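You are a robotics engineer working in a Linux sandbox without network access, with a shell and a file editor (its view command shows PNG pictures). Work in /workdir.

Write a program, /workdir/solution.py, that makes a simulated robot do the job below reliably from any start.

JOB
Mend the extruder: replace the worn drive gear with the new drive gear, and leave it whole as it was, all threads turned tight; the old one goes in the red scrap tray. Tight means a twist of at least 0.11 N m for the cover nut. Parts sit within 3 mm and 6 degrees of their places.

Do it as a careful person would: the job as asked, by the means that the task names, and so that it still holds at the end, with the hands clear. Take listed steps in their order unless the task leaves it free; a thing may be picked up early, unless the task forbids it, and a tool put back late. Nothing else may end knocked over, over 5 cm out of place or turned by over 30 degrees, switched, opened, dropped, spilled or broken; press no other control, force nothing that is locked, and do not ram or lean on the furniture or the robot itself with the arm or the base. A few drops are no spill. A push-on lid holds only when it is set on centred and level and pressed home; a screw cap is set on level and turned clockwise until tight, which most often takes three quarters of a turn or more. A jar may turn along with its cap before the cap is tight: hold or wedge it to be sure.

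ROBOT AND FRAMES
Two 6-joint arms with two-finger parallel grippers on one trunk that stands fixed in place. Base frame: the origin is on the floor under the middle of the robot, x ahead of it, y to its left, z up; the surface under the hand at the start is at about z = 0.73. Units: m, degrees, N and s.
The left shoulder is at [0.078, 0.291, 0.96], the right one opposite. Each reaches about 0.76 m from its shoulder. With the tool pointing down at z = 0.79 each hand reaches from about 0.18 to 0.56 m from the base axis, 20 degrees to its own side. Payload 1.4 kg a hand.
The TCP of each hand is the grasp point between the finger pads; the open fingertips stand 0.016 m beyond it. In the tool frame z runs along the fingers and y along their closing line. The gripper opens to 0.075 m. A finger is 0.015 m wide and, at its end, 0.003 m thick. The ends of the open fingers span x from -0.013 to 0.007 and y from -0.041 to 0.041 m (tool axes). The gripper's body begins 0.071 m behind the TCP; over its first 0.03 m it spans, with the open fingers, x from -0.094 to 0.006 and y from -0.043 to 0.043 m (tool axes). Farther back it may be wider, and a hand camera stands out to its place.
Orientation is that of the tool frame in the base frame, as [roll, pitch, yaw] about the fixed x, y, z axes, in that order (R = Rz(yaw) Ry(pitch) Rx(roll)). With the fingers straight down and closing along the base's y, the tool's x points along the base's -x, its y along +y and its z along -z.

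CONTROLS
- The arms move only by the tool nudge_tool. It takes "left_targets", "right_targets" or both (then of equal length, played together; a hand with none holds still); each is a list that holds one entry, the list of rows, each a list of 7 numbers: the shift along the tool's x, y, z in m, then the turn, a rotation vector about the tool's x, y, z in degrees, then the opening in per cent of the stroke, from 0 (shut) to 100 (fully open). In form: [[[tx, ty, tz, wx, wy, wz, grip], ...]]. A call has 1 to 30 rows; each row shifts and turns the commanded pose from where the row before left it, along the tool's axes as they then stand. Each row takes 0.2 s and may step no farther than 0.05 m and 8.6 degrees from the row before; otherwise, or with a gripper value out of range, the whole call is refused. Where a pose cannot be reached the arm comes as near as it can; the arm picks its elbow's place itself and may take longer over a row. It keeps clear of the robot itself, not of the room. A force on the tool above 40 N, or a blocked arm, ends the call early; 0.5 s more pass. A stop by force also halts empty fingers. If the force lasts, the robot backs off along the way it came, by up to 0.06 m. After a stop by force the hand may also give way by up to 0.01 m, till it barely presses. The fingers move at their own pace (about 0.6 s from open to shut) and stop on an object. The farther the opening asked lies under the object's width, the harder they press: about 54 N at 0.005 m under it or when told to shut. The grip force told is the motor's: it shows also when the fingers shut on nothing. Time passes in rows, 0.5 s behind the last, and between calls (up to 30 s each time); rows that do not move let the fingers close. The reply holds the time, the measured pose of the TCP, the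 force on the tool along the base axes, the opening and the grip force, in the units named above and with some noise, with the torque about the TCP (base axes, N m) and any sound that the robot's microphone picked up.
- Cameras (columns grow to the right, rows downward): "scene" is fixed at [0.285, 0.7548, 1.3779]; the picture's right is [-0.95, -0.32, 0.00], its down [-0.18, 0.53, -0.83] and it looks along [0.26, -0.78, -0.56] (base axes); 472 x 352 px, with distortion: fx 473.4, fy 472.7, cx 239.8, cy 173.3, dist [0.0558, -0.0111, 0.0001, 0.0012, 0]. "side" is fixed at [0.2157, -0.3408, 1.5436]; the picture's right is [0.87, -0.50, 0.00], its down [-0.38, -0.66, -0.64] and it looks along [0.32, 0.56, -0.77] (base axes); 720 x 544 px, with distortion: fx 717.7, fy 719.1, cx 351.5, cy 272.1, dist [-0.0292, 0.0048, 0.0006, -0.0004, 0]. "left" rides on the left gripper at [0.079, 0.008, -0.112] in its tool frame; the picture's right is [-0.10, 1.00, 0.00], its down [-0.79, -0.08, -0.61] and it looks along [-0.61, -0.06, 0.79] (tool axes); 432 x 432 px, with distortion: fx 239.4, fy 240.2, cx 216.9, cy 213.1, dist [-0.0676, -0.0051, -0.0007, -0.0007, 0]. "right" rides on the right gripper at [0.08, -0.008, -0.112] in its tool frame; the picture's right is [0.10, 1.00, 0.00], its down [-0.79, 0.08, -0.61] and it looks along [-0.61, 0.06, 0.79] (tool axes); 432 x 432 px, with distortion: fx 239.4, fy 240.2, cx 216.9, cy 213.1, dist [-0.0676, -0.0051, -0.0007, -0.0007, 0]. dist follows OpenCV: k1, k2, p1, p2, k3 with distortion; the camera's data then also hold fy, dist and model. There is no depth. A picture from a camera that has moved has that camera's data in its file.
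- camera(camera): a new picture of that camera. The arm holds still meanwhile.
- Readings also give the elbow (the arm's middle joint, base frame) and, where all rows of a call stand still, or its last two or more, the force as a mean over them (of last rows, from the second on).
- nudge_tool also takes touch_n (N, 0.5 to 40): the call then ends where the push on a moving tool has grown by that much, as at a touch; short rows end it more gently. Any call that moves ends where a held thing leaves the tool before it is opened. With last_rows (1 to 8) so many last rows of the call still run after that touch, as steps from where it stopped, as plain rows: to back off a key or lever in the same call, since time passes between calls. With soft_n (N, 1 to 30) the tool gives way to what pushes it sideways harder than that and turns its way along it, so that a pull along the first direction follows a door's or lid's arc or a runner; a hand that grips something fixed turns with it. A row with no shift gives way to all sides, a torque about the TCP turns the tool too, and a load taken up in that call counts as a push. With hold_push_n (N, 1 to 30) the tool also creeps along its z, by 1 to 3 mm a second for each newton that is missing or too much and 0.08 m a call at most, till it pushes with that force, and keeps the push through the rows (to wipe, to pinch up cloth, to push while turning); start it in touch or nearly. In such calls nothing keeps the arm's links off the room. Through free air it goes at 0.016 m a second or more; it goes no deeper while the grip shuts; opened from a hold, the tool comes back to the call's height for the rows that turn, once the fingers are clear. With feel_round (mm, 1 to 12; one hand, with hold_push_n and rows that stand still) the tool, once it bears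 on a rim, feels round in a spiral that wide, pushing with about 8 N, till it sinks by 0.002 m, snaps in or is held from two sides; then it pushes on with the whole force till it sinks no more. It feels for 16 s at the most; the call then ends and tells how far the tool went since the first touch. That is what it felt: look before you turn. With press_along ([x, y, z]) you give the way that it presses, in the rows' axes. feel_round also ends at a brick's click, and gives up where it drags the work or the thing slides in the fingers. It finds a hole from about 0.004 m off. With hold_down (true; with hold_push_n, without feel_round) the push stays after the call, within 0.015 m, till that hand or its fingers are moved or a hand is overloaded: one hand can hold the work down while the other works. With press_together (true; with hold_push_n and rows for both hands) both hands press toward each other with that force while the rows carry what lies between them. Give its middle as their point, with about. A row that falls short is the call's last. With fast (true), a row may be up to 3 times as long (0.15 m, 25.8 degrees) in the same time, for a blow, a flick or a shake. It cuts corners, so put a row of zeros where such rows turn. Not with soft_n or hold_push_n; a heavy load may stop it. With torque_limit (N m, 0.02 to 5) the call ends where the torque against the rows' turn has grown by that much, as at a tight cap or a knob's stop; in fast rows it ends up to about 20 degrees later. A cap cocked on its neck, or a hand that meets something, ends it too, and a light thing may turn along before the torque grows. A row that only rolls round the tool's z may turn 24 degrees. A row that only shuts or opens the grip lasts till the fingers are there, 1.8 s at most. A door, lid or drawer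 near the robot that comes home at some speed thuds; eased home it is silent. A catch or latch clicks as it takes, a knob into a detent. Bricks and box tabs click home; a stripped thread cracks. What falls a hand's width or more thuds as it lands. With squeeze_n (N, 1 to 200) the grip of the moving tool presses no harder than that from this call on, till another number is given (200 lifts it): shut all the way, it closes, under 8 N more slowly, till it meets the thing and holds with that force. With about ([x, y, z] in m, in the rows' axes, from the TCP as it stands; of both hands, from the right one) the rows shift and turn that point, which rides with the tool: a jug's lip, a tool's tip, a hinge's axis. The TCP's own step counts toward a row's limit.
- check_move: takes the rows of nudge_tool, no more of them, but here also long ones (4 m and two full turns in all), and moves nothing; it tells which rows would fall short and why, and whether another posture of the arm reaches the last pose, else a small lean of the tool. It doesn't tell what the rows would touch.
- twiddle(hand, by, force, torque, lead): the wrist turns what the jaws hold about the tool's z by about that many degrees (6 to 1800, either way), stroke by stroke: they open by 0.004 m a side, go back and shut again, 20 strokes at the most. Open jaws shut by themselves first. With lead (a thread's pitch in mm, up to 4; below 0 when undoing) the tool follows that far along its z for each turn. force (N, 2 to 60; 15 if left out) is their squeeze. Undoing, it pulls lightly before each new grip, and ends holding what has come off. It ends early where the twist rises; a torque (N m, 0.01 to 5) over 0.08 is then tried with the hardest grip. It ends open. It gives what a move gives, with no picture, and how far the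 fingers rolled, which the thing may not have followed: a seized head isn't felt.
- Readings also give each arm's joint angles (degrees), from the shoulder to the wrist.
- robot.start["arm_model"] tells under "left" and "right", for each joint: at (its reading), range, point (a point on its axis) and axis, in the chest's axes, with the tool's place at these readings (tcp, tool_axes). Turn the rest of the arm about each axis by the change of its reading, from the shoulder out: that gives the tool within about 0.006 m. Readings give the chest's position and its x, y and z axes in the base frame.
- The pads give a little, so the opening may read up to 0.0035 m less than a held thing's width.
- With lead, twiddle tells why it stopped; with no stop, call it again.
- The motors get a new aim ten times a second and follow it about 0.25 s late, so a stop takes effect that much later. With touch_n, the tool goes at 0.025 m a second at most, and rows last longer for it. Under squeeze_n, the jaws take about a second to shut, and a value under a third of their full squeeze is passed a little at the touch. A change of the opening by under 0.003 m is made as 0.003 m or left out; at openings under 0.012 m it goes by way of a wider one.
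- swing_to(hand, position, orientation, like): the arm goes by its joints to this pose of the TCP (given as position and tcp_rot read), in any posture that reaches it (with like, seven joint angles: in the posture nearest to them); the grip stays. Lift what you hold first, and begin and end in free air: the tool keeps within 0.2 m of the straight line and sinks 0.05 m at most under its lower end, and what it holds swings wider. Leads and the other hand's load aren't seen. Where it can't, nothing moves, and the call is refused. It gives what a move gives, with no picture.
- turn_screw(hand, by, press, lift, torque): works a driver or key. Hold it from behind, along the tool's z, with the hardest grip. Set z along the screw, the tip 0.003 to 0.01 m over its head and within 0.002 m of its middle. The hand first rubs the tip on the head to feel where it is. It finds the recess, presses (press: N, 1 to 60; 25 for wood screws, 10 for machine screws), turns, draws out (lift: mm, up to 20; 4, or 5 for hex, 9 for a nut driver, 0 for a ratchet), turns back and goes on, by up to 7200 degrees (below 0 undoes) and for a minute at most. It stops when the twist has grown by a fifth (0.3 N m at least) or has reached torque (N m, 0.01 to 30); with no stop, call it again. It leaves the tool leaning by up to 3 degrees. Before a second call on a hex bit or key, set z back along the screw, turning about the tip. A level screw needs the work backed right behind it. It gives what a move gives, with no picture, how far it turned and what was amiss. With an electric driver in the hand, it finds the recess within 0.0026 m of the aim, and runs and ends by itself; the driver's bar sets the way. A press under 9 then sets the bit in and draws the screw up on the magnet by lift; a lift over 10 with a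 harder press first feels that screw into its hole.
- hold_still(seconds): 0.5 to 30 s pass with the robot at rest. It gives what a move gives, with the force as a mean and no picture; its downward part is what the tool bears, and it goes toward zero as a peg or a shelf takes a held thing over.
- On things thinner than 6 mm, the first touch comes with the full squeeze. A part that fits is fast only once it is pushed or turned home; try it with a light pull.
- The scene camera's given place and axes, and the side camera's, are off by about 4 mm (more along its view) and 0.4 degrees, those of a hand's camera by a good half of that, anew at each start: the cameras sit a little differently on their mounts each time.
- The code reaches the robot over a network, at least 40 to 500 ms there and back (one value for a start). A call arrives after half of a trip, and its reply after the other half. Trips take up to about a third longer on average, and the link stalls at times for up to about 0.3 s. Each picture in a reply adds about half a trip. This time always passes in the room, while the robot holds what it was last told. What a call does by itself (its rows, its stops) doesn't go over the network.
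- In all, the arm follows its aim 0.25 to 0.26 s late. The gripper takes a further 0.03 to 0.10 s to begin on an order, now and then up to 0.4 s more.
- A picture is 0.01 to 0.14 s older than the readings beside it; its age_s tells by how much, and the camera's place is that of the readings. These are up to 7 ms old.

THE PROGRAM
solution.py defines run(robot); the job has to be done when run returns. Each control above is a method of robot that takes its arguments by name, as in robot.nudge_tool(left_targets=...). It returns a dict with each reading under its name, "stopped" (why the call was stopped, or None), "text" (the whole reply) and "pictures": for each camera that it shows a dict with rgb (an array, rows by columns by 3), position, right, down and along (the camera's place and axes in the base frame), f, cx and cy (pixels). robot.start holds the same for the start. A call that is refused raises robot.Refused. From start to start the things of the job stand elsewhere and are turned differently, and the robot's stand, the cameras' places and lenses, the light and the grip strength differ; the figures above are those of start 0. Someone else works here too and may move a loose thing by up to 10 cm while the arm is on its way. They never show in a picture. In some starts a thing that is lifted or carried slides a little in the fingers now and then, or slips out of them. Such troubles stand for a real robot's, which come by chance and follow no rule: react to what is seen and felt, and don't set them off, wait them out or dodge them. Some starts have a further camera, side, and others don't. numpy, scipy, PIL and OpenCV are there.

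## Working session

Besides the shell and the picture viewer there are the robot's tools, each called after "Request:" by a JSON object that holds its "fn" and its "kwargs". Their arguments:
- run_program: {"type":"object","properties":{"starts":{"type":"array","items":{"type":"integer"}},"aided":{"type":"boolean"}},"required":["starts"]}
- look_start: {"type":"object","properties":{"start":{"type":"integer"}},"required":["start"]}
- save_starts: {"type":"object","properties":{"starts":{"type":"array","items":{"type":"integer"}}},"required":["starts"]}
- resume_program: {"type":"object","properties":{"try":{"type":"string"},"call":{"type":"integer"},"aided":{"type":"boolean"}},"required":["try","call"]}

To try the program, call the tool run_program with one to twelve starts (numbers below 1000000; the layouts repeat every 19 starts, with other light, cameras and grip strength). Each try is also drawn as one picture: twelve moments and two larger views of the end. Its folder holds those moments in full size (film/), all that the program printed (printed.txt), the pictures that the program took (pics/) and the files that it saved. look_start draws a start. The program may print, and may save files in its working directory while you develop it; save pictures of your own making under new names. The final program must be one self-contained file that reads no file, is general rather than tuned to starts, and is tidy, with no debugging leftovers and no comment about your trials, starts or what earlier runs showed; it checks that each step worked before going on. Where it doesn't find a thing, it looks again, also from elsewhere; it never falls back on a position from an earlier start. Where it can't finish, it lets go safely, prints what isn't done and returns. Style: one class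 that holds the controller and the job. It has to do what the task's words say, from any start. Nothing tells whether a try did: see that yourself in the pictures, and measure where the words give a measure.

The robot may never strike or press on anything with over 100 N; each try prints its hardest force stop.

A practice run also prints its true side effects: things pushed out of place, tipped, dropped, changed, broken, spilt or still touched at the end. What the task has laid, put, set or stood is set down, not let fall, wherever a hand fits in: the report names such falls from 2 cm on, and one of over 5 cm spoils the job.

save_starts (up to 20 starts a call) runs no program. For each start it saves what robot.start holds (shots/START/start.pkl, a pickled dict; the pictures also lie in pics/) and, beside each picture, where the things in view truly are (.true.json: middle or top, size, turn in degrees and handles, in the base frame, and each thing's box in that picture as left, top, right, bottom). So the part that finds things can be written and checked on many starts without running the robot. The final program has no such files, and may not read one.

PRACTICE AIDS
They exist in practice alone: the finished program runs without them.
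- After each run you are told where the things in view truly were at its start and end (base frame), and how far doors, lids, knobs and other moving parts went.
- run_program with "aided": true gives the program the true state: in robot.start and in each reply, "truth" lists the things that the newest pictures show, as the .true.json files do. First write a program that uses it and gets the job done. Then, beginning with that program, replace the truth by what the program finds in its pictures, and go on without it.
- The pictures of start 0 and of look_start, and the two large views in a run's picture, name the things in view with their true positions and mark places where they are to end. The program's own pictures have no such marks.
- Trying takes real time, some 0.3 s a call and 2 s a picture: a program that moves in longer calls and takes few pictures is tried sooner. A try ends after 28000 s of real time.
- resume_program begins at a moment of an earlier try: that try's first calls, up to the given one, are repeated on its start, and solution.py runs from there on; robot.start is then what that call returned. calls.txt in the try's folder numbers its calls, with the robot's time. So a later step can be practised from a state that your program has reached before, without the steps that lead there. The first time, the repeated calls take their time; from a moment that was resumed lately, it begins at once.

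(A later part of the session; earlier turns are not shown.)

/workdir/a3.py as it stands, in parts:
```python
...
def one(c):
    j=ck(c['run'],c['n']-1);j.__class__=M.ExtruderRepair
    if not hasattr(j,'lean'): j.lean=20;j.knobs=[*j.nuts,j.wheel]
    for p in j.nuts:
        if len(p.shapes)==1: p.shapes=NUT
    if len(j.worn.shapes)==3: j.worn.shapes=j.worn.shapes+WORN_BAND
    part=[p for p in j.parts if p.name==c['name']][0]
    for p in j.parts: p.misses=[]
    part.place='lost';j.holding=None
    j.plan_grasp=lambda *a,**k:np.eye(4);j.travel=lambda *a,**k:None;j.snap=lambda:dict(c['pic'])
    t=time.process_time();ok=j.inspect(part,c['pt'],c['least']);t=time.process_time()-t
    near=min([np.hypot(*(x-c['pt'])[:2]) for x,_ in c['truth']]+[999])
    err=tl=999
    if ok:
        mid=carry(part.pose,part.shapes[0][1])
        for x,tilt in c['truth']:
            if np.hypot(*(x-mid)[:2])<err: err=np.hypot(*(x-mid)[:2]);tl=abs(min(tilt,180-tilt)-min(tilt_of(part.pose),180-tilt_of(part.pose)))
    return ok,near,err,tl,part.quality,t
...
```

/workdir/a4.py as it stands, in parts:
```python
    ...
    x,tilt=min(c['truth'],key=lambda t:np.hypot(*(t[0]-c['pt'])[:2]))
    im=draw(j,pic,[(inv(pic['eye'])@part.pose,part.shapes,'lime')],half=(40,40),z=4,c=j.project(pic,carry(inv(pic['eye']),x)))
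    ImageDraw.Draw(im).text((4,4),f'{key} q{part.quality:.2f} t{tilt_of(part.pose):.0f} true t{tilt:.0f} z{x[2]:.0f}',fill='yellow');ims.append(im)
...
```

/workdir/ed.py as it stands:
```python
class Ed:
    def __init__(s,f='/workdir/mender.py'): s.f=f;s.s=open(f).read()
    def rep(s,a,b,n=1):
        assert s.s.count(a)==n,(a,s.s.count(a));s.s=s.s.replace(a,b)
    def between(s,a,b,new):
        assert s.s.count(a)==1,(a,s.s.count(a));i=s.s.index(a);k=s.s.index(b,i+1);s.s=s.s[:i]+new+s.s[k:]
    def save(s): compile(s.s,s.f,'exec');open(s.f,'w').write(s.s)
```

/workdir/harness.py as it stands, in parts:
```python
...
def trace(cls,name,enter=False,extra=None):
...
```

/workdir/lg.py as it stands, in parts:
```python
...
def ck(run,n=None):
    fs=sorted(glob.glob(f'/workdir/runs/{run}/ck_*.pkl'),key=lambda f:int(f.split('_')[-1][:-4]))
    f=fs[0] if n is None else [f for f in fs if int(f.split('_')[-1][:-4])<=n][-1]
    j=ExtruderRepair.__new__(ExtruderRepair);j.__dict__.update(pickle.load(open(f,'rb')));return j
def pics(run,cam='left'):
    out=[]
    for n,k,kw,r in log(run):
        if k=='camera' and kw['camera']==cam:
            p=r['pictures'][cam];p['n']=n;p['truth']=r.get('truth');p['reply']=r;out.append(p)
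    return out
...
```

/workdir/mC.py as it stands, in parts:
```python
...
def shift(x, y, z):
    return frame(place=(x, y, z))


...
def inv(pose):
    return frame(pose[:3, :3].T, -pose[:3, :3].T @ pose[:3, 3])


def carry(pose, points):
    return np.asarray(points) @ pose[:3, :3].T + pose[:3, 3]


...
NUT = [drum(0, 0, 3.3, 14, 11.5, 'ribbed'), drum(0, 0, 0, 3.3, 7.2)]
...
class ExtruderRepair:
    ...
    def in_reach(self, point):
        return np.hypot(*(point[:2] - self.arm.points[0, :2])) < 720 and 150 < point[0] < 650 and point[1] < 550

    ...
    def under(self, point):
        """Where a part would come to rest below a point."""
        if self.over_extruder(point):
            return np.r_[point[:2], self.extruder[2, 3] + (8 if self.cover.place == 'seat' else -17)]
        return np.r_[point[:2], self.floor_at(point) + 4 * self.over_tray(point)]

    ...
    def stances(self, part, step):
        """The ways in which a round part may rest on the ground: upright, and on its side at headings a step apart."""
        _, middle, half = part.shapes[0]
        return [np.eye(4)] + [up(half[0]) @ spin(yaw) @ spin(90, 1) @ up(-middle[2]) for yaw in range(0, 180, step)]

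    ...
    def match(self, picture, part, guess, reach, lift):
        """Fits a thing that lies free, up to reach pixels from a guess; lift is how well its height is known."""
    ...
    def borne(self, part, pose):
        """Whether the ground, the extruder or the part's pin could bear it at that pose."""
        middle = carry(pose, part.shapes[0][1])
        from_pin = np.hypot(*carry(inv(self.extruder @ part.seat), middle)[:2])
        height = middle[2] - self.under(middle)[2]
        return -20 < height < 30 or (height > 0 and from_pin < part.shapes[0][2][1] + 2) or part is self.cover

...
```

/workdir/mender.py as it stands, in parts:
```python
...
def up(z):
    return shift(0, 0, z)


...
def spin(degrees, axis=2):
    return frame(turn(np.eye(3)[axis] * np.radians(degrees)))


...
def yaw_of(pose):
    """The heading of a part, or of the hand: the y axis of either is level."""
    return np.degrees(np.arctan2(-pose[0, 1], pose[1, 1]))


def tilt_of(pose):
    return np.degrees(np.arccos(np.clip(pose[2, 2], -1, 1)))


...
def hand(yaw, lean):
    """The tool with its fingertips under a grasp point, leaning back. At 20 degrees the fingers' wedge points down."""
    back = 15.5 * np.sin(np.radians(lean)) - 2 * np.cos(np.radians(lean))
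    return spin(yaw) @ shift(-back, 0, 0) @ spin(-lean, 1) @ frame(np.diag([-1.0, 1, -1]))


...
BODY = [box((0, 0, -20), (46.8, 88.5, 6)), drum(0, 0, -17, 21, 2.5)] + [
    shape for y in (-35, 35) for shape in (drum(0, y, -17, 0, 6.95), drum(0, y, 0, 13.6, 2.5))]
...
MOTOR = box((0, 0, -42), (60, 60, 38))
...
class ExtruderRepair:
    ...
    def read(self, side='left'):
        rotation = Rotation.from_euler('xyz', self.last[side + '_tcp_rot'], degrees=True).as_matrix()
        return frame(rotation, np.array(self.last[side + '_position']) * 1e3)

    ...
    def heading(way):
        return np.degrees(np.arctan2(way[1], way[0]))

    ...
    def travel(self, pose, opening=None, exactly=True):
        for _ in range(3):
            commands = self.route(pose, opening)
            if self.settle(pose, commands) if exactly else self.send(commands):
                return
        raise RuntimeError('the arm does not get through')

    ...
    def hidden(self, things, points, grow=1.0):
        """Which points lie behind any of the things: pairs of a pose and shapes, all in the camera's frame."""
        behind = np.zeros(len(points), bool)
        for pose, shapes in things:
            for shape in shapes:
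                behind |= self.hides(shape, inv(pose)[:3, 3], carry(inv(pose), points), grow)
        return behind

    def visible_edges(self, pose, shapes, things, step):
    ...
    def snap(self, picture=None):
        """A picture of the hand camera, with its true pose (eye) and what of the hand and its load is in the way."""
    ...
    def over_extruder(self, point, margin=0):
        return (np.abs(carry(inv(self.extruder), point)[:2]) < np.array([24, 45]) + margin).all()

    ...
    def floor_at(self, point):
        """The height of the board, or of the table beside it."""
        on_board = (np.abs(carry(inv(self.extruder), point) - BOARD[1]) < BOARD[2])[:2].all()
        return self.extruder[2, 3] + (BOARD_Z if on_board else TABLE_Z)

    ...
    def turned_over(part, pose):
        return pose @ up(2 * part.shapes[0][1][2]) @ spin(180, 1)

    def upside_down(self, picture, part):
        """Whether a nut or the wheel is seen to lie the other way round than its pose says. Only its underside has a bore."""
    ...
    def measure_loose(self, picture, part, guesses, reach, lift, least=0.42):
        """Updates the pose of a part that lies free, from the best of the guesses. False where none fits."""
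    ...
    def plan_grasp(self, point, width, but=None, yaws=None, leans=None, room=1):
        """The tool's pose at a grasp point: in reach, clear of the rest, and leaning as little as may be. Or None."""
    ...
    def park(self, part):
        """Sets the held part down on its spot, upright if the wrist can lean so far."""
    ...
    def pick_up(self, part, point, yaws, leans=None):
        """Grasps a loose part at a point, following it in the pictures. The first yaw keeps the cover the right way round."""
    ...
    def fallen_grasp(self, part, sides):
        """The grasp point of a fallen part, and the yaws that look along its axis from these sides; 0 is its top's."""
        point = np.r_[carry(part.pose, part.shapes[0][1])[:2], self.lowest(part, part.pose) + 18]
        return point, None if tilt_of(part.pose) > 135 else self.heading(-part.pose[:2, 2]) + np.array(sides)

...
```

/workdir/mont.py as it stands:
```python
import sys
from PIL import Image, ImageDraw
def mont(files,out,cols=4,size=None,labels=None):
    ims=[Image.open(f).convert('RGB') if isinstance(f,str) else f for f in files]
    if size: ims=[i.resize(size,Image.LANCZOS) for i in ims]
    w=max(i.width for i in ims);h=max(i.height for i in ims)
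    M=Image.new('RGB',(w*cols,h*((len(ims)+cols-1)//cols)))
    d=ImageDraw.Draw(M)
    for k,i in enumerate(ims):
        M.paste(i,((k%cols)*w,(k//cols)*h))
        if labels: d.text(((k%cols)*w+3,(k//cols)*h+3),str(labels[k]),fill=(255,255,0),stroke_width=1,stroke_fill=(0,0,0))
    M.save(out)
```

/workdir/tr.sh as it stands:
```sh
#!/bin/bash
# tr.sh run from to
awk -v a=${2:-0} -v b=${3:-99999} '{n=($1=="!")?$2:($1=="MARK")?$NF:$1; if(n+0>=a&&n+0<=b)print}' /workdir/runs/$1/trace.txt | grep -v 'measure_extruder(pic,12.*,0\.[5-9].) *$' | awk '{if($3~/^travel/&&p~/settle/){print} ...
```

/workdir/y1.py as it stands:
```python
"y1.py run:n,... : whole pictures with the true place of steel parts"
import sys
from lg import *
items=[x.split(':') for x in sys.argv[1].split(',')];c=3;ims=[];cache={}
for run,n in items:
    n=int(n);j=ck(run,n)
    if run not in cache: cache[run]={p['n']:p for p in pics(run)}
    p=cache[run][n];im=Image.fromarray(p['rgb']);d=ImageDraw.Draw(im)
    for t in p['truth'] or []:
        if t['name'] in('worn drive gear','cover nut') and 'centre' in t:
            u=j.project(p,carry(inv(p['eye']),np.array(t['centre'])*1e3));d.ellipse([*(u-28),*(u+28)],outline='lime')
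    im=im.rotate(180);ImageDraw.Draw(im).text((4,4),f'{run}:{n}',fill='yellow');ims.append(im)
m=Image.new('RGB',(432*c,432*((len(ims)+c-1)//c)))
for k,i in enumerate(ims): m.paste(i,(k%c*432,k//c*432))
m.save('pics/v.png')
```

```bash
cd /workdir; cat > a6.py <<'EOF'
"quality of the far match at the true place of a nut"
from lg import *
import sys,re,importlib,os
from multiprocessing import Pool
Ms=[importlib.import_module(v) for v in sys.argv[1:]]
def one(run):
    ns=[int(m[1]) for l in open(f'runs/{run}/trace.txt') for m in [re.match(r'\s*(\d+)\s+\d+\s+spot_steel\(pic,cover nut',l)] if m]
    if not ns: return []
    P={p['n']:p for cam in('left','scene','side') for p in pics(run,cam)};out=[]
    for n in ns:
        p=P.get(n)
        if p is None or not p['truth']: continue
        for t in p['truth']:
            if t['name']=='cover nut' and 'centre' in t and t['centre'][2]<0.76:
                x=np.array(t['centre'])*1e3;qs=[]
                for M in Ms:
                    j=ck(run,n-1);j.__class__=M.ExtruderRepair
                    if not hasattr(j,'lean'): j.lean=20;j.knobs=[*j.nuts,j.wheel]
                    for q in j.nuts: q.place='lost';q.shapes=NUT
                    part=j.nuts[0];best=0
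                    for pt in (j.under(np.array([a,b,0.])) for a in range(165,650,30) for b in range(-285,550,30) if np.hypot(a-x[0],b-x[1])<40):
                        seen=carry(inv(p['eye']),pt)
                        if j.in_reach(pt) and seen[2]<p['f']*1.8 and (np.abs(seen[:2])<0.85*seen[2]).all():
                            for st in j.stances(part,60):
                                pose,q=j.match(p,part,shift(*pt)@st,int(18*p['f']/seen[2]),1)
                                if np.hypot(*(carry(pose,part.shapes[0][1])-x)[:2])<20: best=max(best,q)
                    qs.append(best)
                if max(qs)>0: out.append((run,n,min(t['tilt'],180-t['tilt']),qs))
    return out
runs=[d.split('/')[1] for d in sorted(glob.glob('runs/*/ck_0.pkl')) if int(d.split('/')[1][:3])>=34]
with Pool(2) as P: R=sum(P.map(one,runs,1),[])
for side in (0,1):
    Q=np.array([r[3] for r in R if (r[2]>45)==side]);print('side',side,len(Q),Q.mean(0),(Q>.45).mean(0),(Q>.6).mean(0))
EOF
export OMP_NUM_THREADS=1 OPENBLAS_NUM_THREADS=1; time python3 a6.py mender_v051 mD
```

```text
side 0 45 [0.8 0.8] [0.98 0.98] [0.93 0.93]
side 1 16 [0.54 0.57] [0.81 0.75] [0.19 0.44]
real	2m16.180s
user	3m26.317s
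sys	0m1.987s
```

```bash
cd /workdir; W=230 ./tr.sh 051_start93 129 131 | sed -f F.sed | cut -c1-170;  W=230 ./tr.sh 051_start93 147 149 | sed -f F.sed | cut -c1-170; export OMP_NUM_THREADS=1 OPENBLAS_NUM_THREADS=1; python3 y1.py 051_start93:124,051_start93:129,051_start93:131,051_start93:147,051_start93:149,051_start98:148
```

```text
 129 421 spot_steel(pic,worn gear) -> ([523.8 29.5 741.4],[524.8 51.4 785.4],[521.1 69.5 785.4],[422.7 52.8 741.4],[665.5 165.2 732.4],[598.5 479.2 732.4]) 
 129 421 inspect(worn gear,[523.8 29.5 741.4],0.48)
 130 440 travel(<-1.9 -52.5 24.5 y-70 t20>,33,False) -> <-3.2 -51.8 21.7 y-70 t19> w32.9 g0 
 131 440 measure_loose(pic,worn gear,26,3,0.48) -> False [520.4 31.9 865.5]<-3.7 -53.1 55.2 y16 t2> q0.00
 131 440 inspect(worn gear,[523.8 29.5 741.4],0.48) -> False 
 131 440 inspect(worn gear,[524.8 51.4 785.4],0.55)
 147 503 spot_steel(pic,worn gear) -> ([522.4 28.7 741.4],[518. 68.5 785.4],[606.6 126.4 741.4],[537.9 32.6 741.4],[529.2 49.8 785.4]) 
 147 503 inspect(worn gear,[522.4 28.7 741.4],0.41)
 148 523 travel(<-2.9 -53.1 24.5 y-78 t20>,33,False) -> <-5.4 -52.2 19.9 y-78 t19> w32.7 g0 
 149 523 measure_loose(pic,worn gear,26,3,0.41) -> False [520.4 31.9 865.5]<-3.7 -53.1 55.2 y16 t2> q0.00
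 149 523 inspect(worn gear,[522.4 28.7 741.4],0.41) -> False 
 149 523 inspect(worn gear,[518. 68.5 785.4],0.48)
```

View /workdir/pics/v.png

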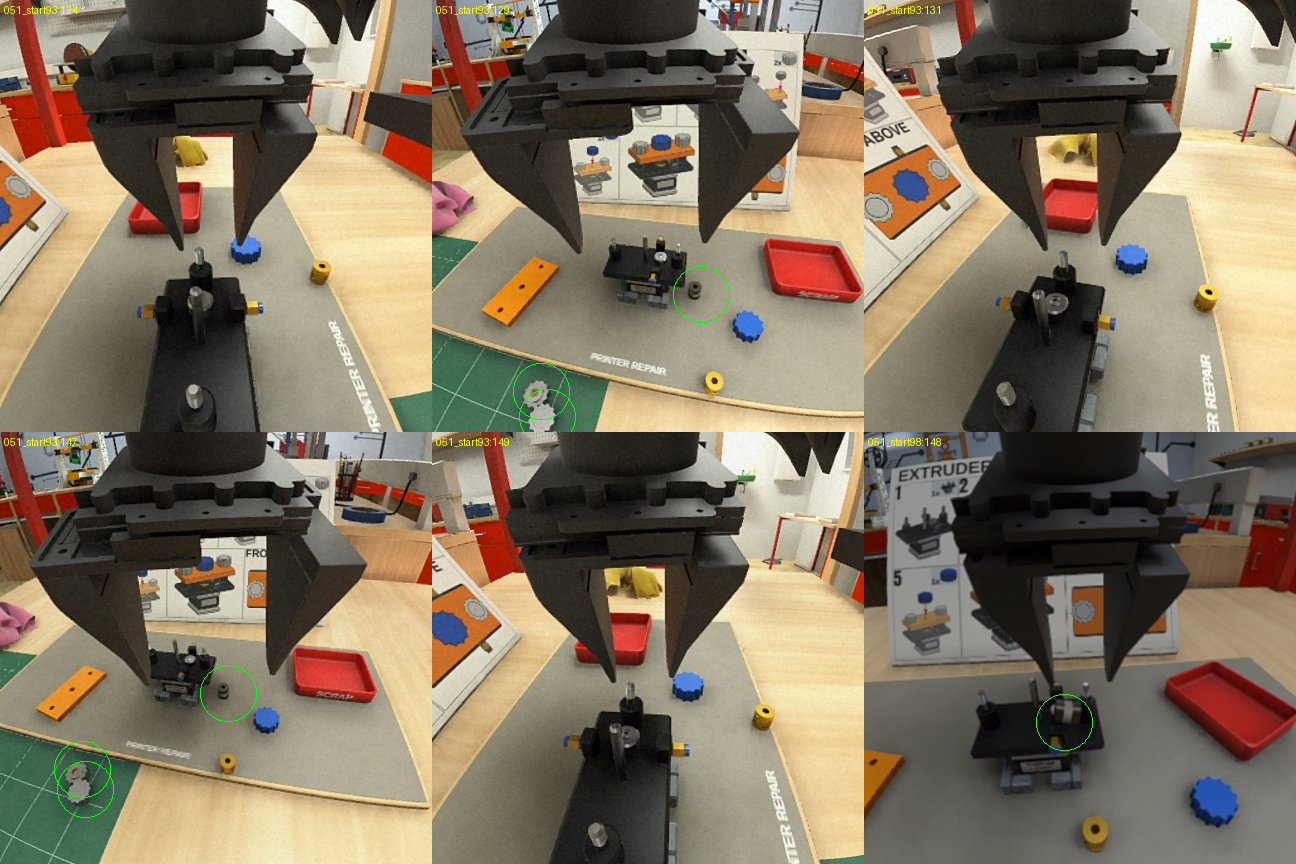

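```bash
cd /workdir; cat m4.py build.py; cp mender.py mender_v051.py; python3 - <<'EOF'
from ed import Ed
e=Ed()
e.rep('''        points, ways = self.visible_edges(pose, shapes, things, 2)
''','''        ribbed = shapes[0][0] == 'ribbed'  # how the ribs are turned is not known yet, so they are left out
        plain = [('drum', shapes[0][1], shapes[0][2] * (0.93, 0.93, 1)), *shapes[1:]] if ribbed else shapes
        points, ways = self.visible_edges(pose, plain, things, 1.2 if ribbed else 2)
''')
e.rep("found = part.quality > least and not taken and not mirage","found = part.quality > least and self.in_reach(pose[:3, 3]) and not taken and not mirage")
e.rep("else min(1, 4 * own)","else min(1, 7 * own)")
e.between('''    def inspect(self, part, point, least=0.55):''','''        if self.upside_down(picture, part):
            part.pose = self.turned_over(part, part.pose)
        off =''','''    def plan_view(self, part, point):
        """A pose of the tool close over a point, from where the extruder hides as little of it as may be. Or None."""
        yaws = self.heading(point[:2] - self.arm.points[0, :2]) + YAWS
        corners = point + [(x, y, 7) for x in (-8, 8) for y in (-8, 8)]
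        for most, height in product((0, 2, 4), (28, 60, 100)):
            over = point + (0, 0, part.hold + height)
            eyes = (inv(shift(*over) @ hand(yaw, self.lean) @ self.mount) for yaw in yaws)
            free = [self.hidden([(eye @ self.extruder, [BODY[0], MOTOR])], carry(eye, corners)).sum() <= most for eye in eyes]
            view = self.plan_grasp(over, part.width + 18, part, yaws[free], room=8)
            if view is not None:
                return view

    def likely_poses(self, part, point):
        """The ways in which a part may rest near a point: on the ground, on its pin, or leaning on something."""
        stances = [spin(yaw_of(part.pose) + yaw) for yaw in range(-90, 90, 10)] if part is self.cover else self.stances(part, 15)
        stances += [up(z) @ stances[0] for z in (-5, 5) if part is not self.cover]
        stances += [self.turned_over(part, stance) for stance in stances if part in self.nuts]
        poses, seat = [shift(*point) @ stance for stance in stances], self.extruder @ part.seat
        if self.over_extruder(point, 10):
            poses += [seat @ up(rise) for rise in np.linspace(0, part.entry, 4)]
            poses += [seat @ up(part.entry) @ spin(tilt, axis) for tilt in (-12, 12) for axis in (0, 1)]
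        if part is self.cover and self.over_extruder(point, 45):
            foot = shift(*point[:2], self.floor_at(point)) @ spin(self.heading(self.extruder[:2, 3] - point[:2]) - 90)
            poses += [foot @ up(45 * np.sin(np.radians(tilt))) @ spin(yaw) @ spin(tilt, 0)
                      for yaw in range(-75, 76, 15) for tilt in (35, 50, 65)]
        inward = self.extruder[:3, 0] * np.sign(self.extruder[0, 0]) * 25
        if part in self.knobs and self.floor_at(point - inward) < self.floor_at(point + inward):  # at the board's edge
            foot = shift(*point[:2], self.floor_at(point - inward)) @ spin(self.heading(inward) - 90)
            poses += [foot @ up(part.width / 2 * np.sin(np.radians(tilt))) @ spin(tilt, 0) for tilt in (20, 26, 32, 38)]
        return poses

    def inspect(self, part, point, least=0.55):
        """Looks closely for a part near a point, and at how it lies. False where it isn't there."""
        view = self.plan_view(part, point)
        if view is None:
            return False
        self.travel(view, part.width + 18, False)
        picture = self.snap()
        if not self.measure_loose(picture, part, self.likely_poses(part, point), 50 if part is self.cover else 26, 3, least):
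            return False
''')
e.rep("        off = inv(seat) @ part.pose\n","        off = inv(self.extruder @ part.seat) @ part.pose\n")
e.rep("yaws = natural + np.arange(-120, 121, 7.5) if yaws is None else yaws","yaws = natural + YAWS if yaws is None else yaws")
e.rep("TRUNK_FRONT = 168\n","TRUNK_FRONT = 168\nYAWS = np.arange(-120, 121, 7.5)  # of the hand, from the arm's own heading\n")
e.rep('''            elif tilt_of(part.pose) < 35:
                return self.pick_up(part, part.pose[:3, 3] + (0, 0, part.hold), None)
            elif part is self.worn:
                return self.pick_up(part, *self.fallen_grasp(part, range(0, 360, 90)))
''','''            elif tilt_of(part.pose) < 16:
                return self.pick_up(part, part.pose[:3, 3] + (0, 0, part.hold), None)
            elif part is self.worn:
                return self.pick_up(part, *self.fallen_grasp(part, range(0, 360, 90)))
            elif tilt_of(part.pose) < 45:
                self.pick_up(part, part.pose[:3, 3] + (0, 0, part.hold), [self.heading(-part.pose[:2, 2])])
                self.park(part)
''')
e.rep("(self.cover.pose","(self.cover.pose",0)
e.save()
EOF
grep -n "in_reach" mender.py
```

```text
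CASES=[('047_start84',153,153),('047_start83',194,194)]
def main(j):
    step,part=j.steps[0]
    if CASE[1]!=CASE[2]:
        j.robot.n=CASE[1];j.last=j.robot.start;j.aim['left']=j.read();j.doubt=1;j.rest=np.zeros(6);j.opening=part.width-7;j.holding=None
        part.place='lost';part.grounded=False;part.pose=level(j.tool())@up(-part.hold)
        if part is j.worn and not j.path_shapes: j.path_shapes=FILAMENT_PATH
    j.robot.start=dict(j.robot.start,pictures=j.robot.camera(camera='left')['pictures'])
    j.steps=j.steps[:1];type(j).run(j)
_go=go
def go(robot,ck,main):
    global CASE
    def miss(c):
        t=[float(l.split()[1]) for l in open(f'/workdir/runs/{c[0]}/calls.txt') if l.split()[0]==str(c[1])][0]
        return abs(t-robot.start['clock'])
    CASE=min(CASES,key=miss);print(CASE,miss(CASE));_go(robot,f'{CASE[0]}/ck_{CASE[2]}.pkl',main)
"build.py [resume checkpoint] [main file]: solution.py = mender + harness"
import sys
m=open('/workdir/mender.py').read();h=open('/workdir/harness.py').read()
m=m[:m.index('\ndef run(robot):')]
h=h.replace('import mender\n','').replace('from mender import *\n','')
ck=repr(sys.argv[1]) if len(sys.argv)>1 and sys.argv[1]!='-' else 'None'
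main=open(sys.argv[2]).read() if len(sys.argv)>2 else 'main=None\n'
open('/workdir/solution.py','w').write(m+'\n'+h+'\n'+main+f'\ndef run(robot):\n    go(robot,{ck},main)\n')
636:    def in_reach(self, point):
647:            if 350 < area < 1500 and self.in_reach(middle):
741:        patches = sorted((patch for patch in self.blobs(picture, 'red', floor + 11) if patch[1] > 200 and self.in_reach(patch[0])),
785:            if 0.15 * size < area < 2.5 * size and self.in_reach(middle):
803:            if self.in_reach(point) and seen[2] < picture['f'] * 1.8 and (np.abs(seen[:2]) < 0.85 * seen[2]).all():
871:        found = part.quality > least and self.in_reach(pose[:3, 3]) and not taken and not mirage
```

```bash
cd /workdir; python3 - <<'EOF'
from ed import Ed
e=Ed()
e.rep("inward = self.extruder[:3, 0] * np.sign(self.extruder[0, 0]) * 25","inward = self.extruder[:3, 0] * 25")
e.save()
EOF
sed -i 's/j.plan_grasp=lambda \*a,\*\*k:np.eye(4);/j.plan_grasp=j.plan_view=lambda *a,**k:np.eye(4);/' a3.py a4.py
export OMP_NUM_THREADS=1 OPENBLAS_NUM_THREADS=1; time python3 -W ignore a3.py mender; grep -n "thud" runs/051_start93/trace.txt runs/051_start98/trace.txt; ls runs/051_start93 runs/051_start98 | grep ck
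```

```text
feed wheel 70 good 64 cpu 1.3 
  miss 0 
  bad 0
cover nut 141 good 93 cpu 2.6 
  miss 10 034s14:192(13,q0.85) 039s50:270(11,q0.45) 039s50:275(6,q0.46) 039s50:281(12,q0.39) 039s55:202(6,q0.49) 039s55:298(6,q0.45) 039s55:373(6,q0.50) 039s55:510(1,q0.52) 047s82:94(10,q0.54) 047s86:335(9,q0.48) 
  bad 4 034s14:188(e12,t90,q0.55) 039s60:100(e111,t13,q0.60) 040s51:191(e39,t0,q0.56) 040s51:199(e39,t0,q0.59)
worn gear 86 good 21 cpu 0.6 
  miss 5 051s98:123(11,q0.45) 051s98:130(14,q0.38) 051s98:148(16,q0.52) 051s98:155(14,q0.42) 051s98:179(16,q0.41) 
  bad 1 040s66:212(e42,t90,q0.56)
new gear 119 good 102 cpu 0.5 
  miss 0 
  bad 0
runs/051_start93/trace.txt:172:      ! 92 None heard: thud
runs/051_start93/trace.txt:235:      ! 122 None heard: thud
runs/051_start98/trace.txt:176:      ! 95 None heard: thud
ck_0.pkl
ck_112.pkl
ck_15.pkl
ck_30.pkl
ck_61.pkl
ck_99.pkl
ck_0.pkl
ck_111.pkl
ck_15.pkl
ck_30.pkl
ck_60.pkl
ck_97.pkl
real	6m30.559s
user	9m24.294s
sys	0m6.203s
```

```bash
cd /workdir; sed -i "s/c=j.project(pic,carry(inv(pic\['eye'\]),x)))/c=None)/; s/half=(40,40),z=4/half=(53,53),z=3/" a4.py; export OMP_NUM_THREADS=1 OPENBLAS_NUM_THREADS=1; python3 a4.py mender "034s14:188 039s60:100 040s51:191 040s51:199 040s66:212 051s97:33 051s97:294 051s94:374"; W=200 ./tr.sh 051_start98 119 123 | sed -f F.sed | cut -c1-150
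```

```text
 119 358 sight(0.30) -> (pic,True) <0.3 3.1 8.6 y-89 t22> w13.7 g52  
 119 358 follow_load(pic,worn gear) -> held[ 0.7 -1. 23.5] raw[ 0.7 -1. 23.5] q0.51
 119 358 rescale(worn gear,-1.56) -> size 7.43
 120 365 glide(<-0.4 7.9 49.3 y-90 t25>,2.50) -> <-0.8 7.2 47.7 y-90 t25> w13.7 g51  part<-0.5 -0.7 26.9 y-0 t0> held[ 1.5 -0.9 22.2] q0.51
 121 369 find(worn gear)
 121 369 inspect(worn gear,[527.2 57.6 787.4])
 122 372 travel(<-5.6 -19.3 36.5 y-80 t22>,33,False) -> <-4.5 -19.3 40.8 y-80 t22> w33.4 g0 
 123 372 measure_loose(pic,worn gear,26,3,0.55) -> False [527.2 57.6 864.9]<-5.0 -23.0 52.5 y8 t1> q0.52 TRUE [516. 59. 801.] y14 t103 
 123 372 inspect(worn gear,[527.2 57.6 787.4]) -> False 
```

View /workdir/pics/v.png

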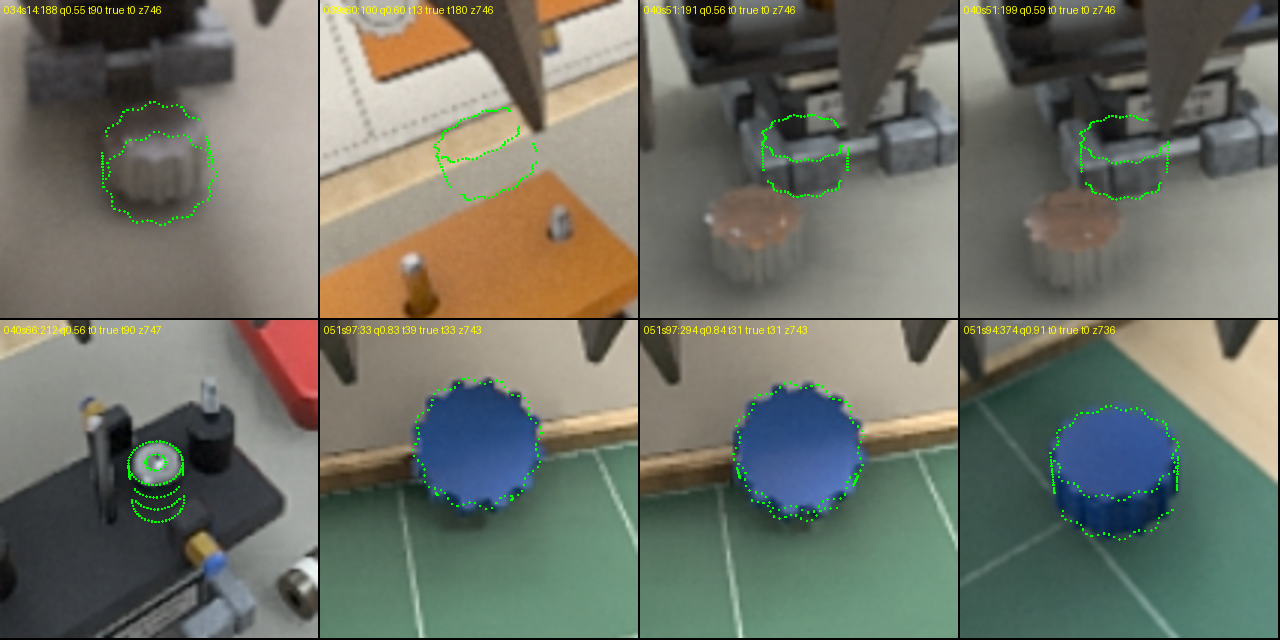

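```bash
cd /workdir; python3 - <<'EOF'
from ed import Ed
e=Ed()
e.rep('''        """Whether the ground, the extruder or the part's pin could bear it at that pose."""
        middle = carry(pose, part.shapes[0][1])
''','''        """Whether there is room for a part at that pose, and the ground, the extruder or its pin could bear it."""
        middle = carry(pose, part.shapes[0][1])
        if any((np.abs(carry(inv(self.extruder), middle) - at) < half + 2).all() for _, at, half in self.path_shapes + [MOTOR]):
            return False
''')
e.save()
EOF
sed -i 's/^    part=\[p for p in j.parts if p.name==c\[.name.\]\]\[0\]/&\n    if part is j.worn and not j.path_shapes: j.path_shapes=ck(c["run"],9999).path_shapes or FILAMENT_PATH/' a3.py a4.py
export OMP_NUM_THREADS=1 OPENBLAS_NUM_THREADS=1; time python3 -W ignore a3.py mender
```

```text
feed wheel 70 good 64 cpu 1.2 
  miss 0 
  bad 0
cover nut 141 good 93 cpu 2.5 
  miss 12 034s14:192(13,q0.85) 039s50:270(11,q0.45) 039s50:275(6,q0.46) 039s50:281(12,q0.39) 039s55:202(6,q0.49) 039s55:298(6,q0.45) 039s55:373(6,q0.50) 039s55:510(1,q0.52) 040s51:191(9,q0.37) 040s51:199(11,q0.28) 047s82:94(10,q0.54) 047s86:335(9,q0.48) 
  bad 2 034s14:188(e12,t90,q0.55) 039s60:100(e111,t13,q0.60)
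worn gear 86 good 21 cpu 0.6 
  miss 5 051s98:123(11,q0.51) 051s98:130(14,q0.44) 051s98:148(16,q0.43) 051s98:155(14,q0.40) 051s98:179(16,q0.41) 
  bad 0
new gear 119 good 102 cpu 0.5 
  miss 0 
  bad 0
real	6m8.999s
user	9m8.302s
sys	0m6.500s
```

```bash
cd /workdir; cp mender.py mE.py; python3 - <<'EOF'
from ed import Ed
e=Ed('/workdir/mE.py')
e.rep('''        picture = self.snap()
        if not self.measure_loose(picture, part, self.likely_poses(part, point), 50 if part is self.cover else 26, 3, least):
            return False
''','''        picture, guesses = self.snap(), self.likely_poses(part, point)
        reaches = (50 if part is self.cover else 26, 11)  # in the wide search, bold edges nearby may draw a faint outline off
        if not any(self.measure_loose(picture, part, guesses, reach, 3, least) for reach in reaches):
            return False
''')
e.save()
EOF
export OMP_NUM_THREADS=1 OPENBLAS_NUM_THREADS=1; time python3 -W ignore a3.py mE cove,worn | sed -n 4,9p
```

```text
cover nut 141 good 95 cpu 3.4 
  miss 10 034s14:192(13,q0.26) 039s50:270(11,q0.48) 039s50:275(6,q0.51) 039s50:281(12,q0.53) 039s55:202(6,q0.49) 039s55:298(6,q0.45) 039s55:373(6,q0.50) 039s55:510(1,q0.52) 047s82:94(10,q0.54) 047s86:335(9,q0.48) 
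  bad 2 034s14:188(e12,t90,q0.55) 039s60:100(e111,t13,q0.60)
worn gear 86 good 21 cpu 1.1 
  miss 5 051s98:123(11,q0.51) 051s98:130(14,q0.44) 051s98:148(16,q0.43) 051s98:155(14,q0.40) 051s98:179(16,q0.43) 
  bad 0
real	5m44.223s
user	9m38.330s
sys	0m3.844s
```

```bash
cd /workdir; cp mE.py mender.py; sed -i "1s/.*/CASES=[('051_start97',286,286),('051_start93',122,112),('051_start98',121,111)]/" m4.py; python3 - <<'EOF'
s=open('m4.py').read()
s=s.replace("    j.robot.start=dict","    else: part.place='lost'\n    j.robot.start=dict")
open('m4.py','w').write(s)
EOF
python3 build.py - m4.py; grep -n "^ *12[0-3] " runs/051_start93/calls.txt runs/051_start98/calls.txt | cut -c1-120; grep -n "path_shapes" mender.py | head -20
```

```text
runs/051_start93/calls.txt:120:120 395.6 s camera
runs/051_start93/calls.txt:121:121 401.9 s nudge_tool
runs/051_start93/calls.txt:122:122 405.5 s nudge_tool
runs/051_start93/calls.txt:123:123 409.1 s nudge_tool
runs/051_start98/calls.txt:120:120 364.7 s nudge_tool
runs/051_start98/calls.txt:121:121 368.7 s nudge_tool
runs/051_start98/calls.txt:122:122 371.5 s nudge_tool
runs/051_start98/calls.txt:123:123 371.8 s camera
163:        self.path_shapes = []
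662:        things, body, covered = picture['hand'] + picture['load'], BODY + self.path_shapes, self.cover.place == 'seat'
669:        if covered and self.path_shapes:
734:        things = [(self.extruder, BODY + self.path_shapes + [MOTOR])] + self.seated(self.extruder, self.parts)
832:        if any((np.abs(carry(inv(self.extruder), middle) - at) < half + 2).all() for _, at, half in self.path_shapes + [MOTOR]):
1441:            self.path_shapes = [(kind, carry(half_turn, middle), half) for kind, middle, half in FILAMENT_PATH]
1442:            fits.append((self.measure_extruder(picture, 14, (3, 3, 3, 1, 1, 2))[1], self.path_shapes))
1443:        self.path_shapes = max(fits, key=lambda fit: fit[0])[1]
1456:        if not self.path_shapes:
```

Request:
{"fn": "resume_program", "kwargs": {"try": "051_start93", "call": 122, "aided": true}}

```text
start 93: the program ran to its end; ended at 471 s after 28 calls; force stops 0; side effects: none; picture: runs/052_start93/film.png
truly, at the start (base frame, m): new drive gear middle [0.426, 0.0, 0.747], turned -109.0 degrees; extruder cover middle [0.525, 0.08, 0.804], turned -90.0 degrees; cover nut middle [0.525, 0.115, 0.815], turned -90.0 degrees; cover nut middle [0.525, 0.045, 0.815], turned -90.0 degrees; feed wheel middle [0.525, 0.08, 0.819], turned -90.0 degrees; red scrap tray top [0.575, -0.12, 0.743], turned -90.0 degrees; extruder body middle [0.525, 0.08, 0.78], turned -90.0 degrees; printer repair board middle [0.535, 0.08, 0.741], turned -90.0 degrees; scrap tray middle [0.575, -0.12, 0.75], turned -90.0 degrees
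truly, at the end (base frame, m): new drive gear middle [0.426, 0.0, 0.747], turned -109.0 degrees; extruder cover middle [0.487, 0.231, 0.743], turned -11.0 degrees; cover nut middle [0.37, 0.139, 0.737], turned -103.0 degrees; cover nut middle [0.387, 0.155, 0.737], turned -114.0 degrees; feed wheel middle [0.487, -0.036, 0.745], turned -76.0 degrees; worn drive gear middle [0.58, -0.102, 0.751], turned -146.0 degrees; red scrap tray top [0.575, -0.12, 0.743], turned -90.0 degrees; scrap tray middle [0.575, -0.12, 0.75], turned -90.0 degrees; extruder body middle [0.525, 0.08, 0.78], turned -89.0 degrees; printer repair board middle [0.535, 0.08, 0.741], turned -90.0 degrees; extruder leaflet middle [0.802, 0.078, 0.863], turned -85.0 degrees; yellow bench cloth middle [0.606, -0.383, 0.749], its own corners [[0.542, -0.316, 0.739], [0.591, -0.387, 0.73], [0.579, -0.429, 0.742], [0.66, -0.312, 0.731]], 25% lying open
('051_start93', 122, 112) 0.0
The extruder is mended.
cpu 10.070964571 clock 470.4
```

Request:
{"fn": "resume_program", "kwargs": {"try": "051_start97", "call": 286, "aided": true}}

```text
start 97: the program ran to its end; ended at 890 s after 64 calls; force stops 0; side effects: none; picture: runs/053_start97/film.png
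truly, at the start (base frame, m): new drive gear middle [0.468, 0.091, 0.747], turned -175.0 degrees; extruder cover middle [0.525, 0.18, 0.804], turned -90.0 degrees; cover nut middle [0.525, 0.215, 0.815], turned -90.0 degrees; cover nut middle [0.525, 0.145, 0.815], turned -90.0 degrees; feed wheel middle [0.525, 0.18, 0.819], turned -90.0 degrees; red scrap tray top [0.546, 0.044, 0.743], turned -175.0 degrees; extruder body middle [0.525, 0.18, 0.78], turned -90.0 degrees; scrap tray middle [0.546, 0.044, 0.75], turned -175.0 degrees; printer repair board middle [0.535, 0.18, 0.741], turned -90.0 degrees
truly, at the end (base frame, m): new drive gear middle [0.525, 0.18, 0.791], turned 126.0 degrees; extruder cover middle [0.525, 0.18, 0.804], turned -91.0 degrees; cover nut middle [0.525, 0.215, 0.815], turned -117.0 degrees; cover nut middle [0.524, 0.145, 0.815], turned -116.0 degrees; feed wheel middle [0.525, 0.18, 0.819], turned -111.0 degrees; worn drive gear middle [0.538, 0.051, 0.751], turned 12.0 degrees; red scrap tray top [0.546, 0.044, 0.743], turned -175.0 degrees; extruder body middle [0.525, 0.18, 0.78], turned -91.0 degrees; printer repair board middle [0.535, 0.18, 0.741], turned -90.0 degrees; scrap tray middle [0.546, 0.044, 0.75], turned -175.0 degrees; extruder leaflet middle [0.805, 0.18, 0.863], turned -80.0 degrees; yellow bench cloth middle [0.606, -0.283, 0.749], its own corners [[0.542, -0.216, 0.739], [0.591, -0.287, 0.73], [0.579, -0.329, 0.742], [0.66, -0.212, 0.731]], 25% lying open
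('051_start97', 286, 286) 0.0
Trying again: the feed wheel is not where it should be.
The extruder is mended.
cpu 16.631640416 clock 889.4
```

Request:
{"fn": "resume_program", "kwargs": {"try": "051_start98", "call": 121, "aided": true}}

```text
start 98: the program ran to its end; ended at 629 s after 71 calls; force stops 0; side effects: none; picture: runs/054_start98/film.png
truly, at the start (base frame, m): new drive gear middle [0.462, 0.046, 0.747], turned 175.0 degrees; extruder cover middle [0.525, 0.08, 0.804], turned -90.0 degrees; cover nut middle [0.525, 0.115, 0.815], turned -90.0 degrees; cover nut middle [0.525, 0.045, 0.815], turned -90.0 degrees; feed wheel middle [0.525, 0.08, 0.819], turned -90.0 degrees; red scrap tray top [0.559, -0.099, 0.743], turned 21.0 degrees; scrap tray middle [0.559, -0.099, 0.75], turned 21.0 degrees; extruder body middle [0.525, 0.08, 0.78], turned -90.0 degrees; printer repair board middle [0.535, 0.08, 0.741], turned -90.0 degrees
truly, at the end (base frame, m): new drive gear middle [0.462, 0.046, 0.747], turned 175.0 degrees; extruder cover middle [0.489, 0.231, 0.743], turned -10.0 degrees; cover nut middle [0.37, 0.14, 0.737], turned -101.0 degrees; cover nut middle [0.369, 0.213, 0.737], turned -87.0 degrees; feed wheel middle [0.473, -0.038, 0.745], turned -67.0 degrees; worn drive gear middle [0.551, -0.102, 0.751], turned 139.0 degrees; red scrap tray top [0.559, -0.099, 0.743], turned 21.0 degrees; scrap tray middle [0.559, -0.099, 0.75], turned 21.0 degrees; extruder body middle [0.526, 0.081, 0.78], turned -90.0 degrees; printer repair board middle [0.535, 0.08, 0.741], turned -90.0 degrees; extruder leaflet middle [0.783, 0.101, 0.863], turned -92.0 degrees; yellow bench cloth middle [0.606, -0.383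, 0.749], its own corners [[0.542, -0.316, 0.739], [0.591, -0.387, 0.73], [0.579, -0.429, 0.742], [0.66, -0.312, 0.731]], 25% lying open
('051_start98', 121, 111) 0.0
Trying again: the worn gear is not where it should be.
Trying again: the worn gear is not where it should be.
The extruder is mended.
cpu 115.911117372 clock 629.2
```

```bash
cd /workdir; ls runs | tail -3
```

```text
052_start93
053_start97
054_start98
```

```bash
cd /workdir; cp mender.py solution.py; cp mender.py mender_v055.py; python3 -c "import solution"; awk 'length>140' solution.py | wc -l; python3 -m pyflakes solution.py 2>&1 | head; diff mender_v051.py solution.py; grep -n "open(\|pickle\|truth" solution.py
```

```text
0
python3.13: No module named pyflakes
136a137
> YAWS = np.arange(-120, 121, 7.5)  # of the hand, from the arm's own heading
476c477,479
<         points, ways = self.visible_edges(pose, shapes, things, 2)
---
>         ribbed = shapes[0][0] == 'ribbed'  # how the ribs are turned is not known yet, so they are left out
>         plain = [('drum', shapes[0][1], shapes[0][2] * (0.93, 0.93, 1)), *shapes[1:]] if ribbed else shapes
>         points, ways = self.visible_edges(pose, plain, things, 1.2 if ribbed else 2)
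827c830
<         """Whether the ground, the extruder or the part's pin could bear it at that pose."""
---
>         """Whether there is room for a part at that pose, and the ground, the extruder or its pin could bear it."""
828a832,833
>         if any((np.abs(carry(inv(self.extruder), middle) - at) < half + 2).all() for _, at, half in self.path_shapes + [MOTOR]):
>             return False
846c851
<         return 0.8 + 0.2 * min(1, 4 * own) if 'steel' in part.colour else min(1, 4 * own)
---
>         return 0.8 + 0.2 * min(1, 4 * own) if 'steel' in part.colour else min(1, 7 * own)
868c873
<         found = part.quality > least and not taken and not mirage
---
>         found = part.quality > least and self.in_reach(pose[:3, 3]) and not taken and not mirage
872a878,908
>     def plan_view(self, part, point):
>         """A pose of the tool close over a point, from where the extruder hides as little of it as may be. Or None."""
>         yaws = self.heading(point[:2] - self.arm.points[0, :2]) + YAWS
>         corners = point + [(x, y, 7) for x in (-8, 8) for y in (-8, 8)]
>         for most, height in product((0, 2, 4), (28, 60, 100)):
>             over = point + (0, 0, part.hold + height)
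>             eyes = (inv(shift(*over) @ hand(yaw, self.lean) @ self.mount) for yaw in yaws)
>             free = [self.hidden([(eye @ self.extruder, [BODY[0], MOTOR])], carry(eye, corners)).sum() <= most for eye in eyes]
>             view = self.plan_grasp(over, part.width + 18, part, yaws[free], room=8)
>             if view is not None:
>                 return view
> 
>     def likely_poses(self, part, point):
>         """The ways in which a part may rest near a point: on the ground, on its pin, or leaning on something."""
>         stances = [spin(yaw_of(part.pose) + yaw) for yaw in range(-90, 90, 10)] if part is self.cover else self.stances(part, 15)
>         stances += [up(z) @ stances[0] for z in (-5, 5) if part is not self.cover]
>         stances += [self.turned_over(part, stance) for stance in stances if part in self.nuts]
>         poses, seat = [shift(*point) @ stance for stance in stances], self.extruder @ part.seat
>         if self.over_extruder(point, 10):
>             poses += [seat @ up(rise) for rise in np.linspace(0, part.entry, 4)]
>             poses += [seat @ up(part.entry) @ spin(tilt, axis) for tilt in (-12, 12) for axis in (0, 1)]
>         if part is self.cover and self.over_extruder(point, 45):
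>             foot = shift(*point[:2], self.floor_at(point)) @ spin(self.heading(self.extruder[:2, 3] - point[:2]) - 90)
>             poses += [foot @ up(45 * np.sin(np.radians(tilt))) @ spin(yaw) @ spin(tilt, 0)
>                       for yaw in range(-75, 76, 15) for tilt in (35, 50, 65)]
>         inward = self.extruder[:3, 0] * 25
>         if part in self.knobs and self.floor_at(point - inward) < self.floor_at(point + inward):  # at the board's edge
>             foot = shift(*point[:2], self.floor_at(point - inward)) @ spin(self.heading(inward) - 90)
>             poses += [foot @ up(part.width / 2 * np.sin(np.radians(tilt))) @ spin(tilt, 0) for tilt in (20, 26, 32, 38)]
>         return poses
> 
875,876c911
<         views = (self.plan_grasp(point + (0, 0, part.hold + height), part.width + 18, part, room=8) for height in (28, 60, 100))
<         view = next((view for view in views if view is not None), None)
---
>         view = self.plan_view(part, point)
880,892c915,917
<         picture = self.snap()
<         stances = [spin(yaw_of(part.pose) + yaw) for yaw in range(-90, 90, 10)] if part is self.cover else self.stances(part, 15)
<         stances += [self.turned_over(part, stance) for stance in stances if part in self.nuts]
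<         guesses = [shift(*point) @ stance for stance in stances]
<         seat = self.extruder @ part.seat
<         if self.over_extruder(point, 10):
<             guesses += [seat @ up(rise) for rise in np.linspace(0, part.entry, 4)]
<             guesses += [seat @ up(part.entry) @ spin(tilt, axis) for tilt in (-12, 12) for axis in (0, 1)]
<         if part is self.cover and self.over_extruder(point, 45):  # it may lean on the extruder
<             foot = shift(*point[:2], self.floor_at(point)) @ spin(self.heading(self.extruder[:2, 3] - point[:2]) - 90)
<             guesses += [foot @ up(45 * np.sin(np.radians(tilt))) @ spin(yaw) @ spin(tilt, 0)
<                         for yaw in range(-75, 76, 15) for tilt in (35, 50, 65)]
<         if not self.measure_loose(picture, part, guesses, 50 if part is self.cover else 26, 3, least):
---
>         picture, guesses = self.snap(), self.likely_poses(part, point)
>         reaches = (50 if part is self.cover else 26, 11)  # in the wide search, bold edges nearby may draw a faint outline off
>         if not any(self.measure_loose(picture, part, guesses, reach, 3, least) for reach in reaches):
896c921
<         off = inv(seat) @ part.pose
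---
>         off = inv(self.extruder @ part.seat) @ part.pose
947c972
<         yaws = natural + np.arange(-120, 121, 7.5) if yaws is None else yaws
---
>         yaws = natural + YAWS if yaws is None else yaws
1163c1188
<             elif tilt_of(part.pose) < 35:
---
>             elif tilt_of(part.pose) < 16:
1166a1192,1194
>             elif tilt_of(part.pose) < 45:
>                 self.pick_up(part, part.pose[:3, 3] + (0, 0, part.hold), [self.heading(-part.pose[:2, 2])])
>                 self.park(part)
```

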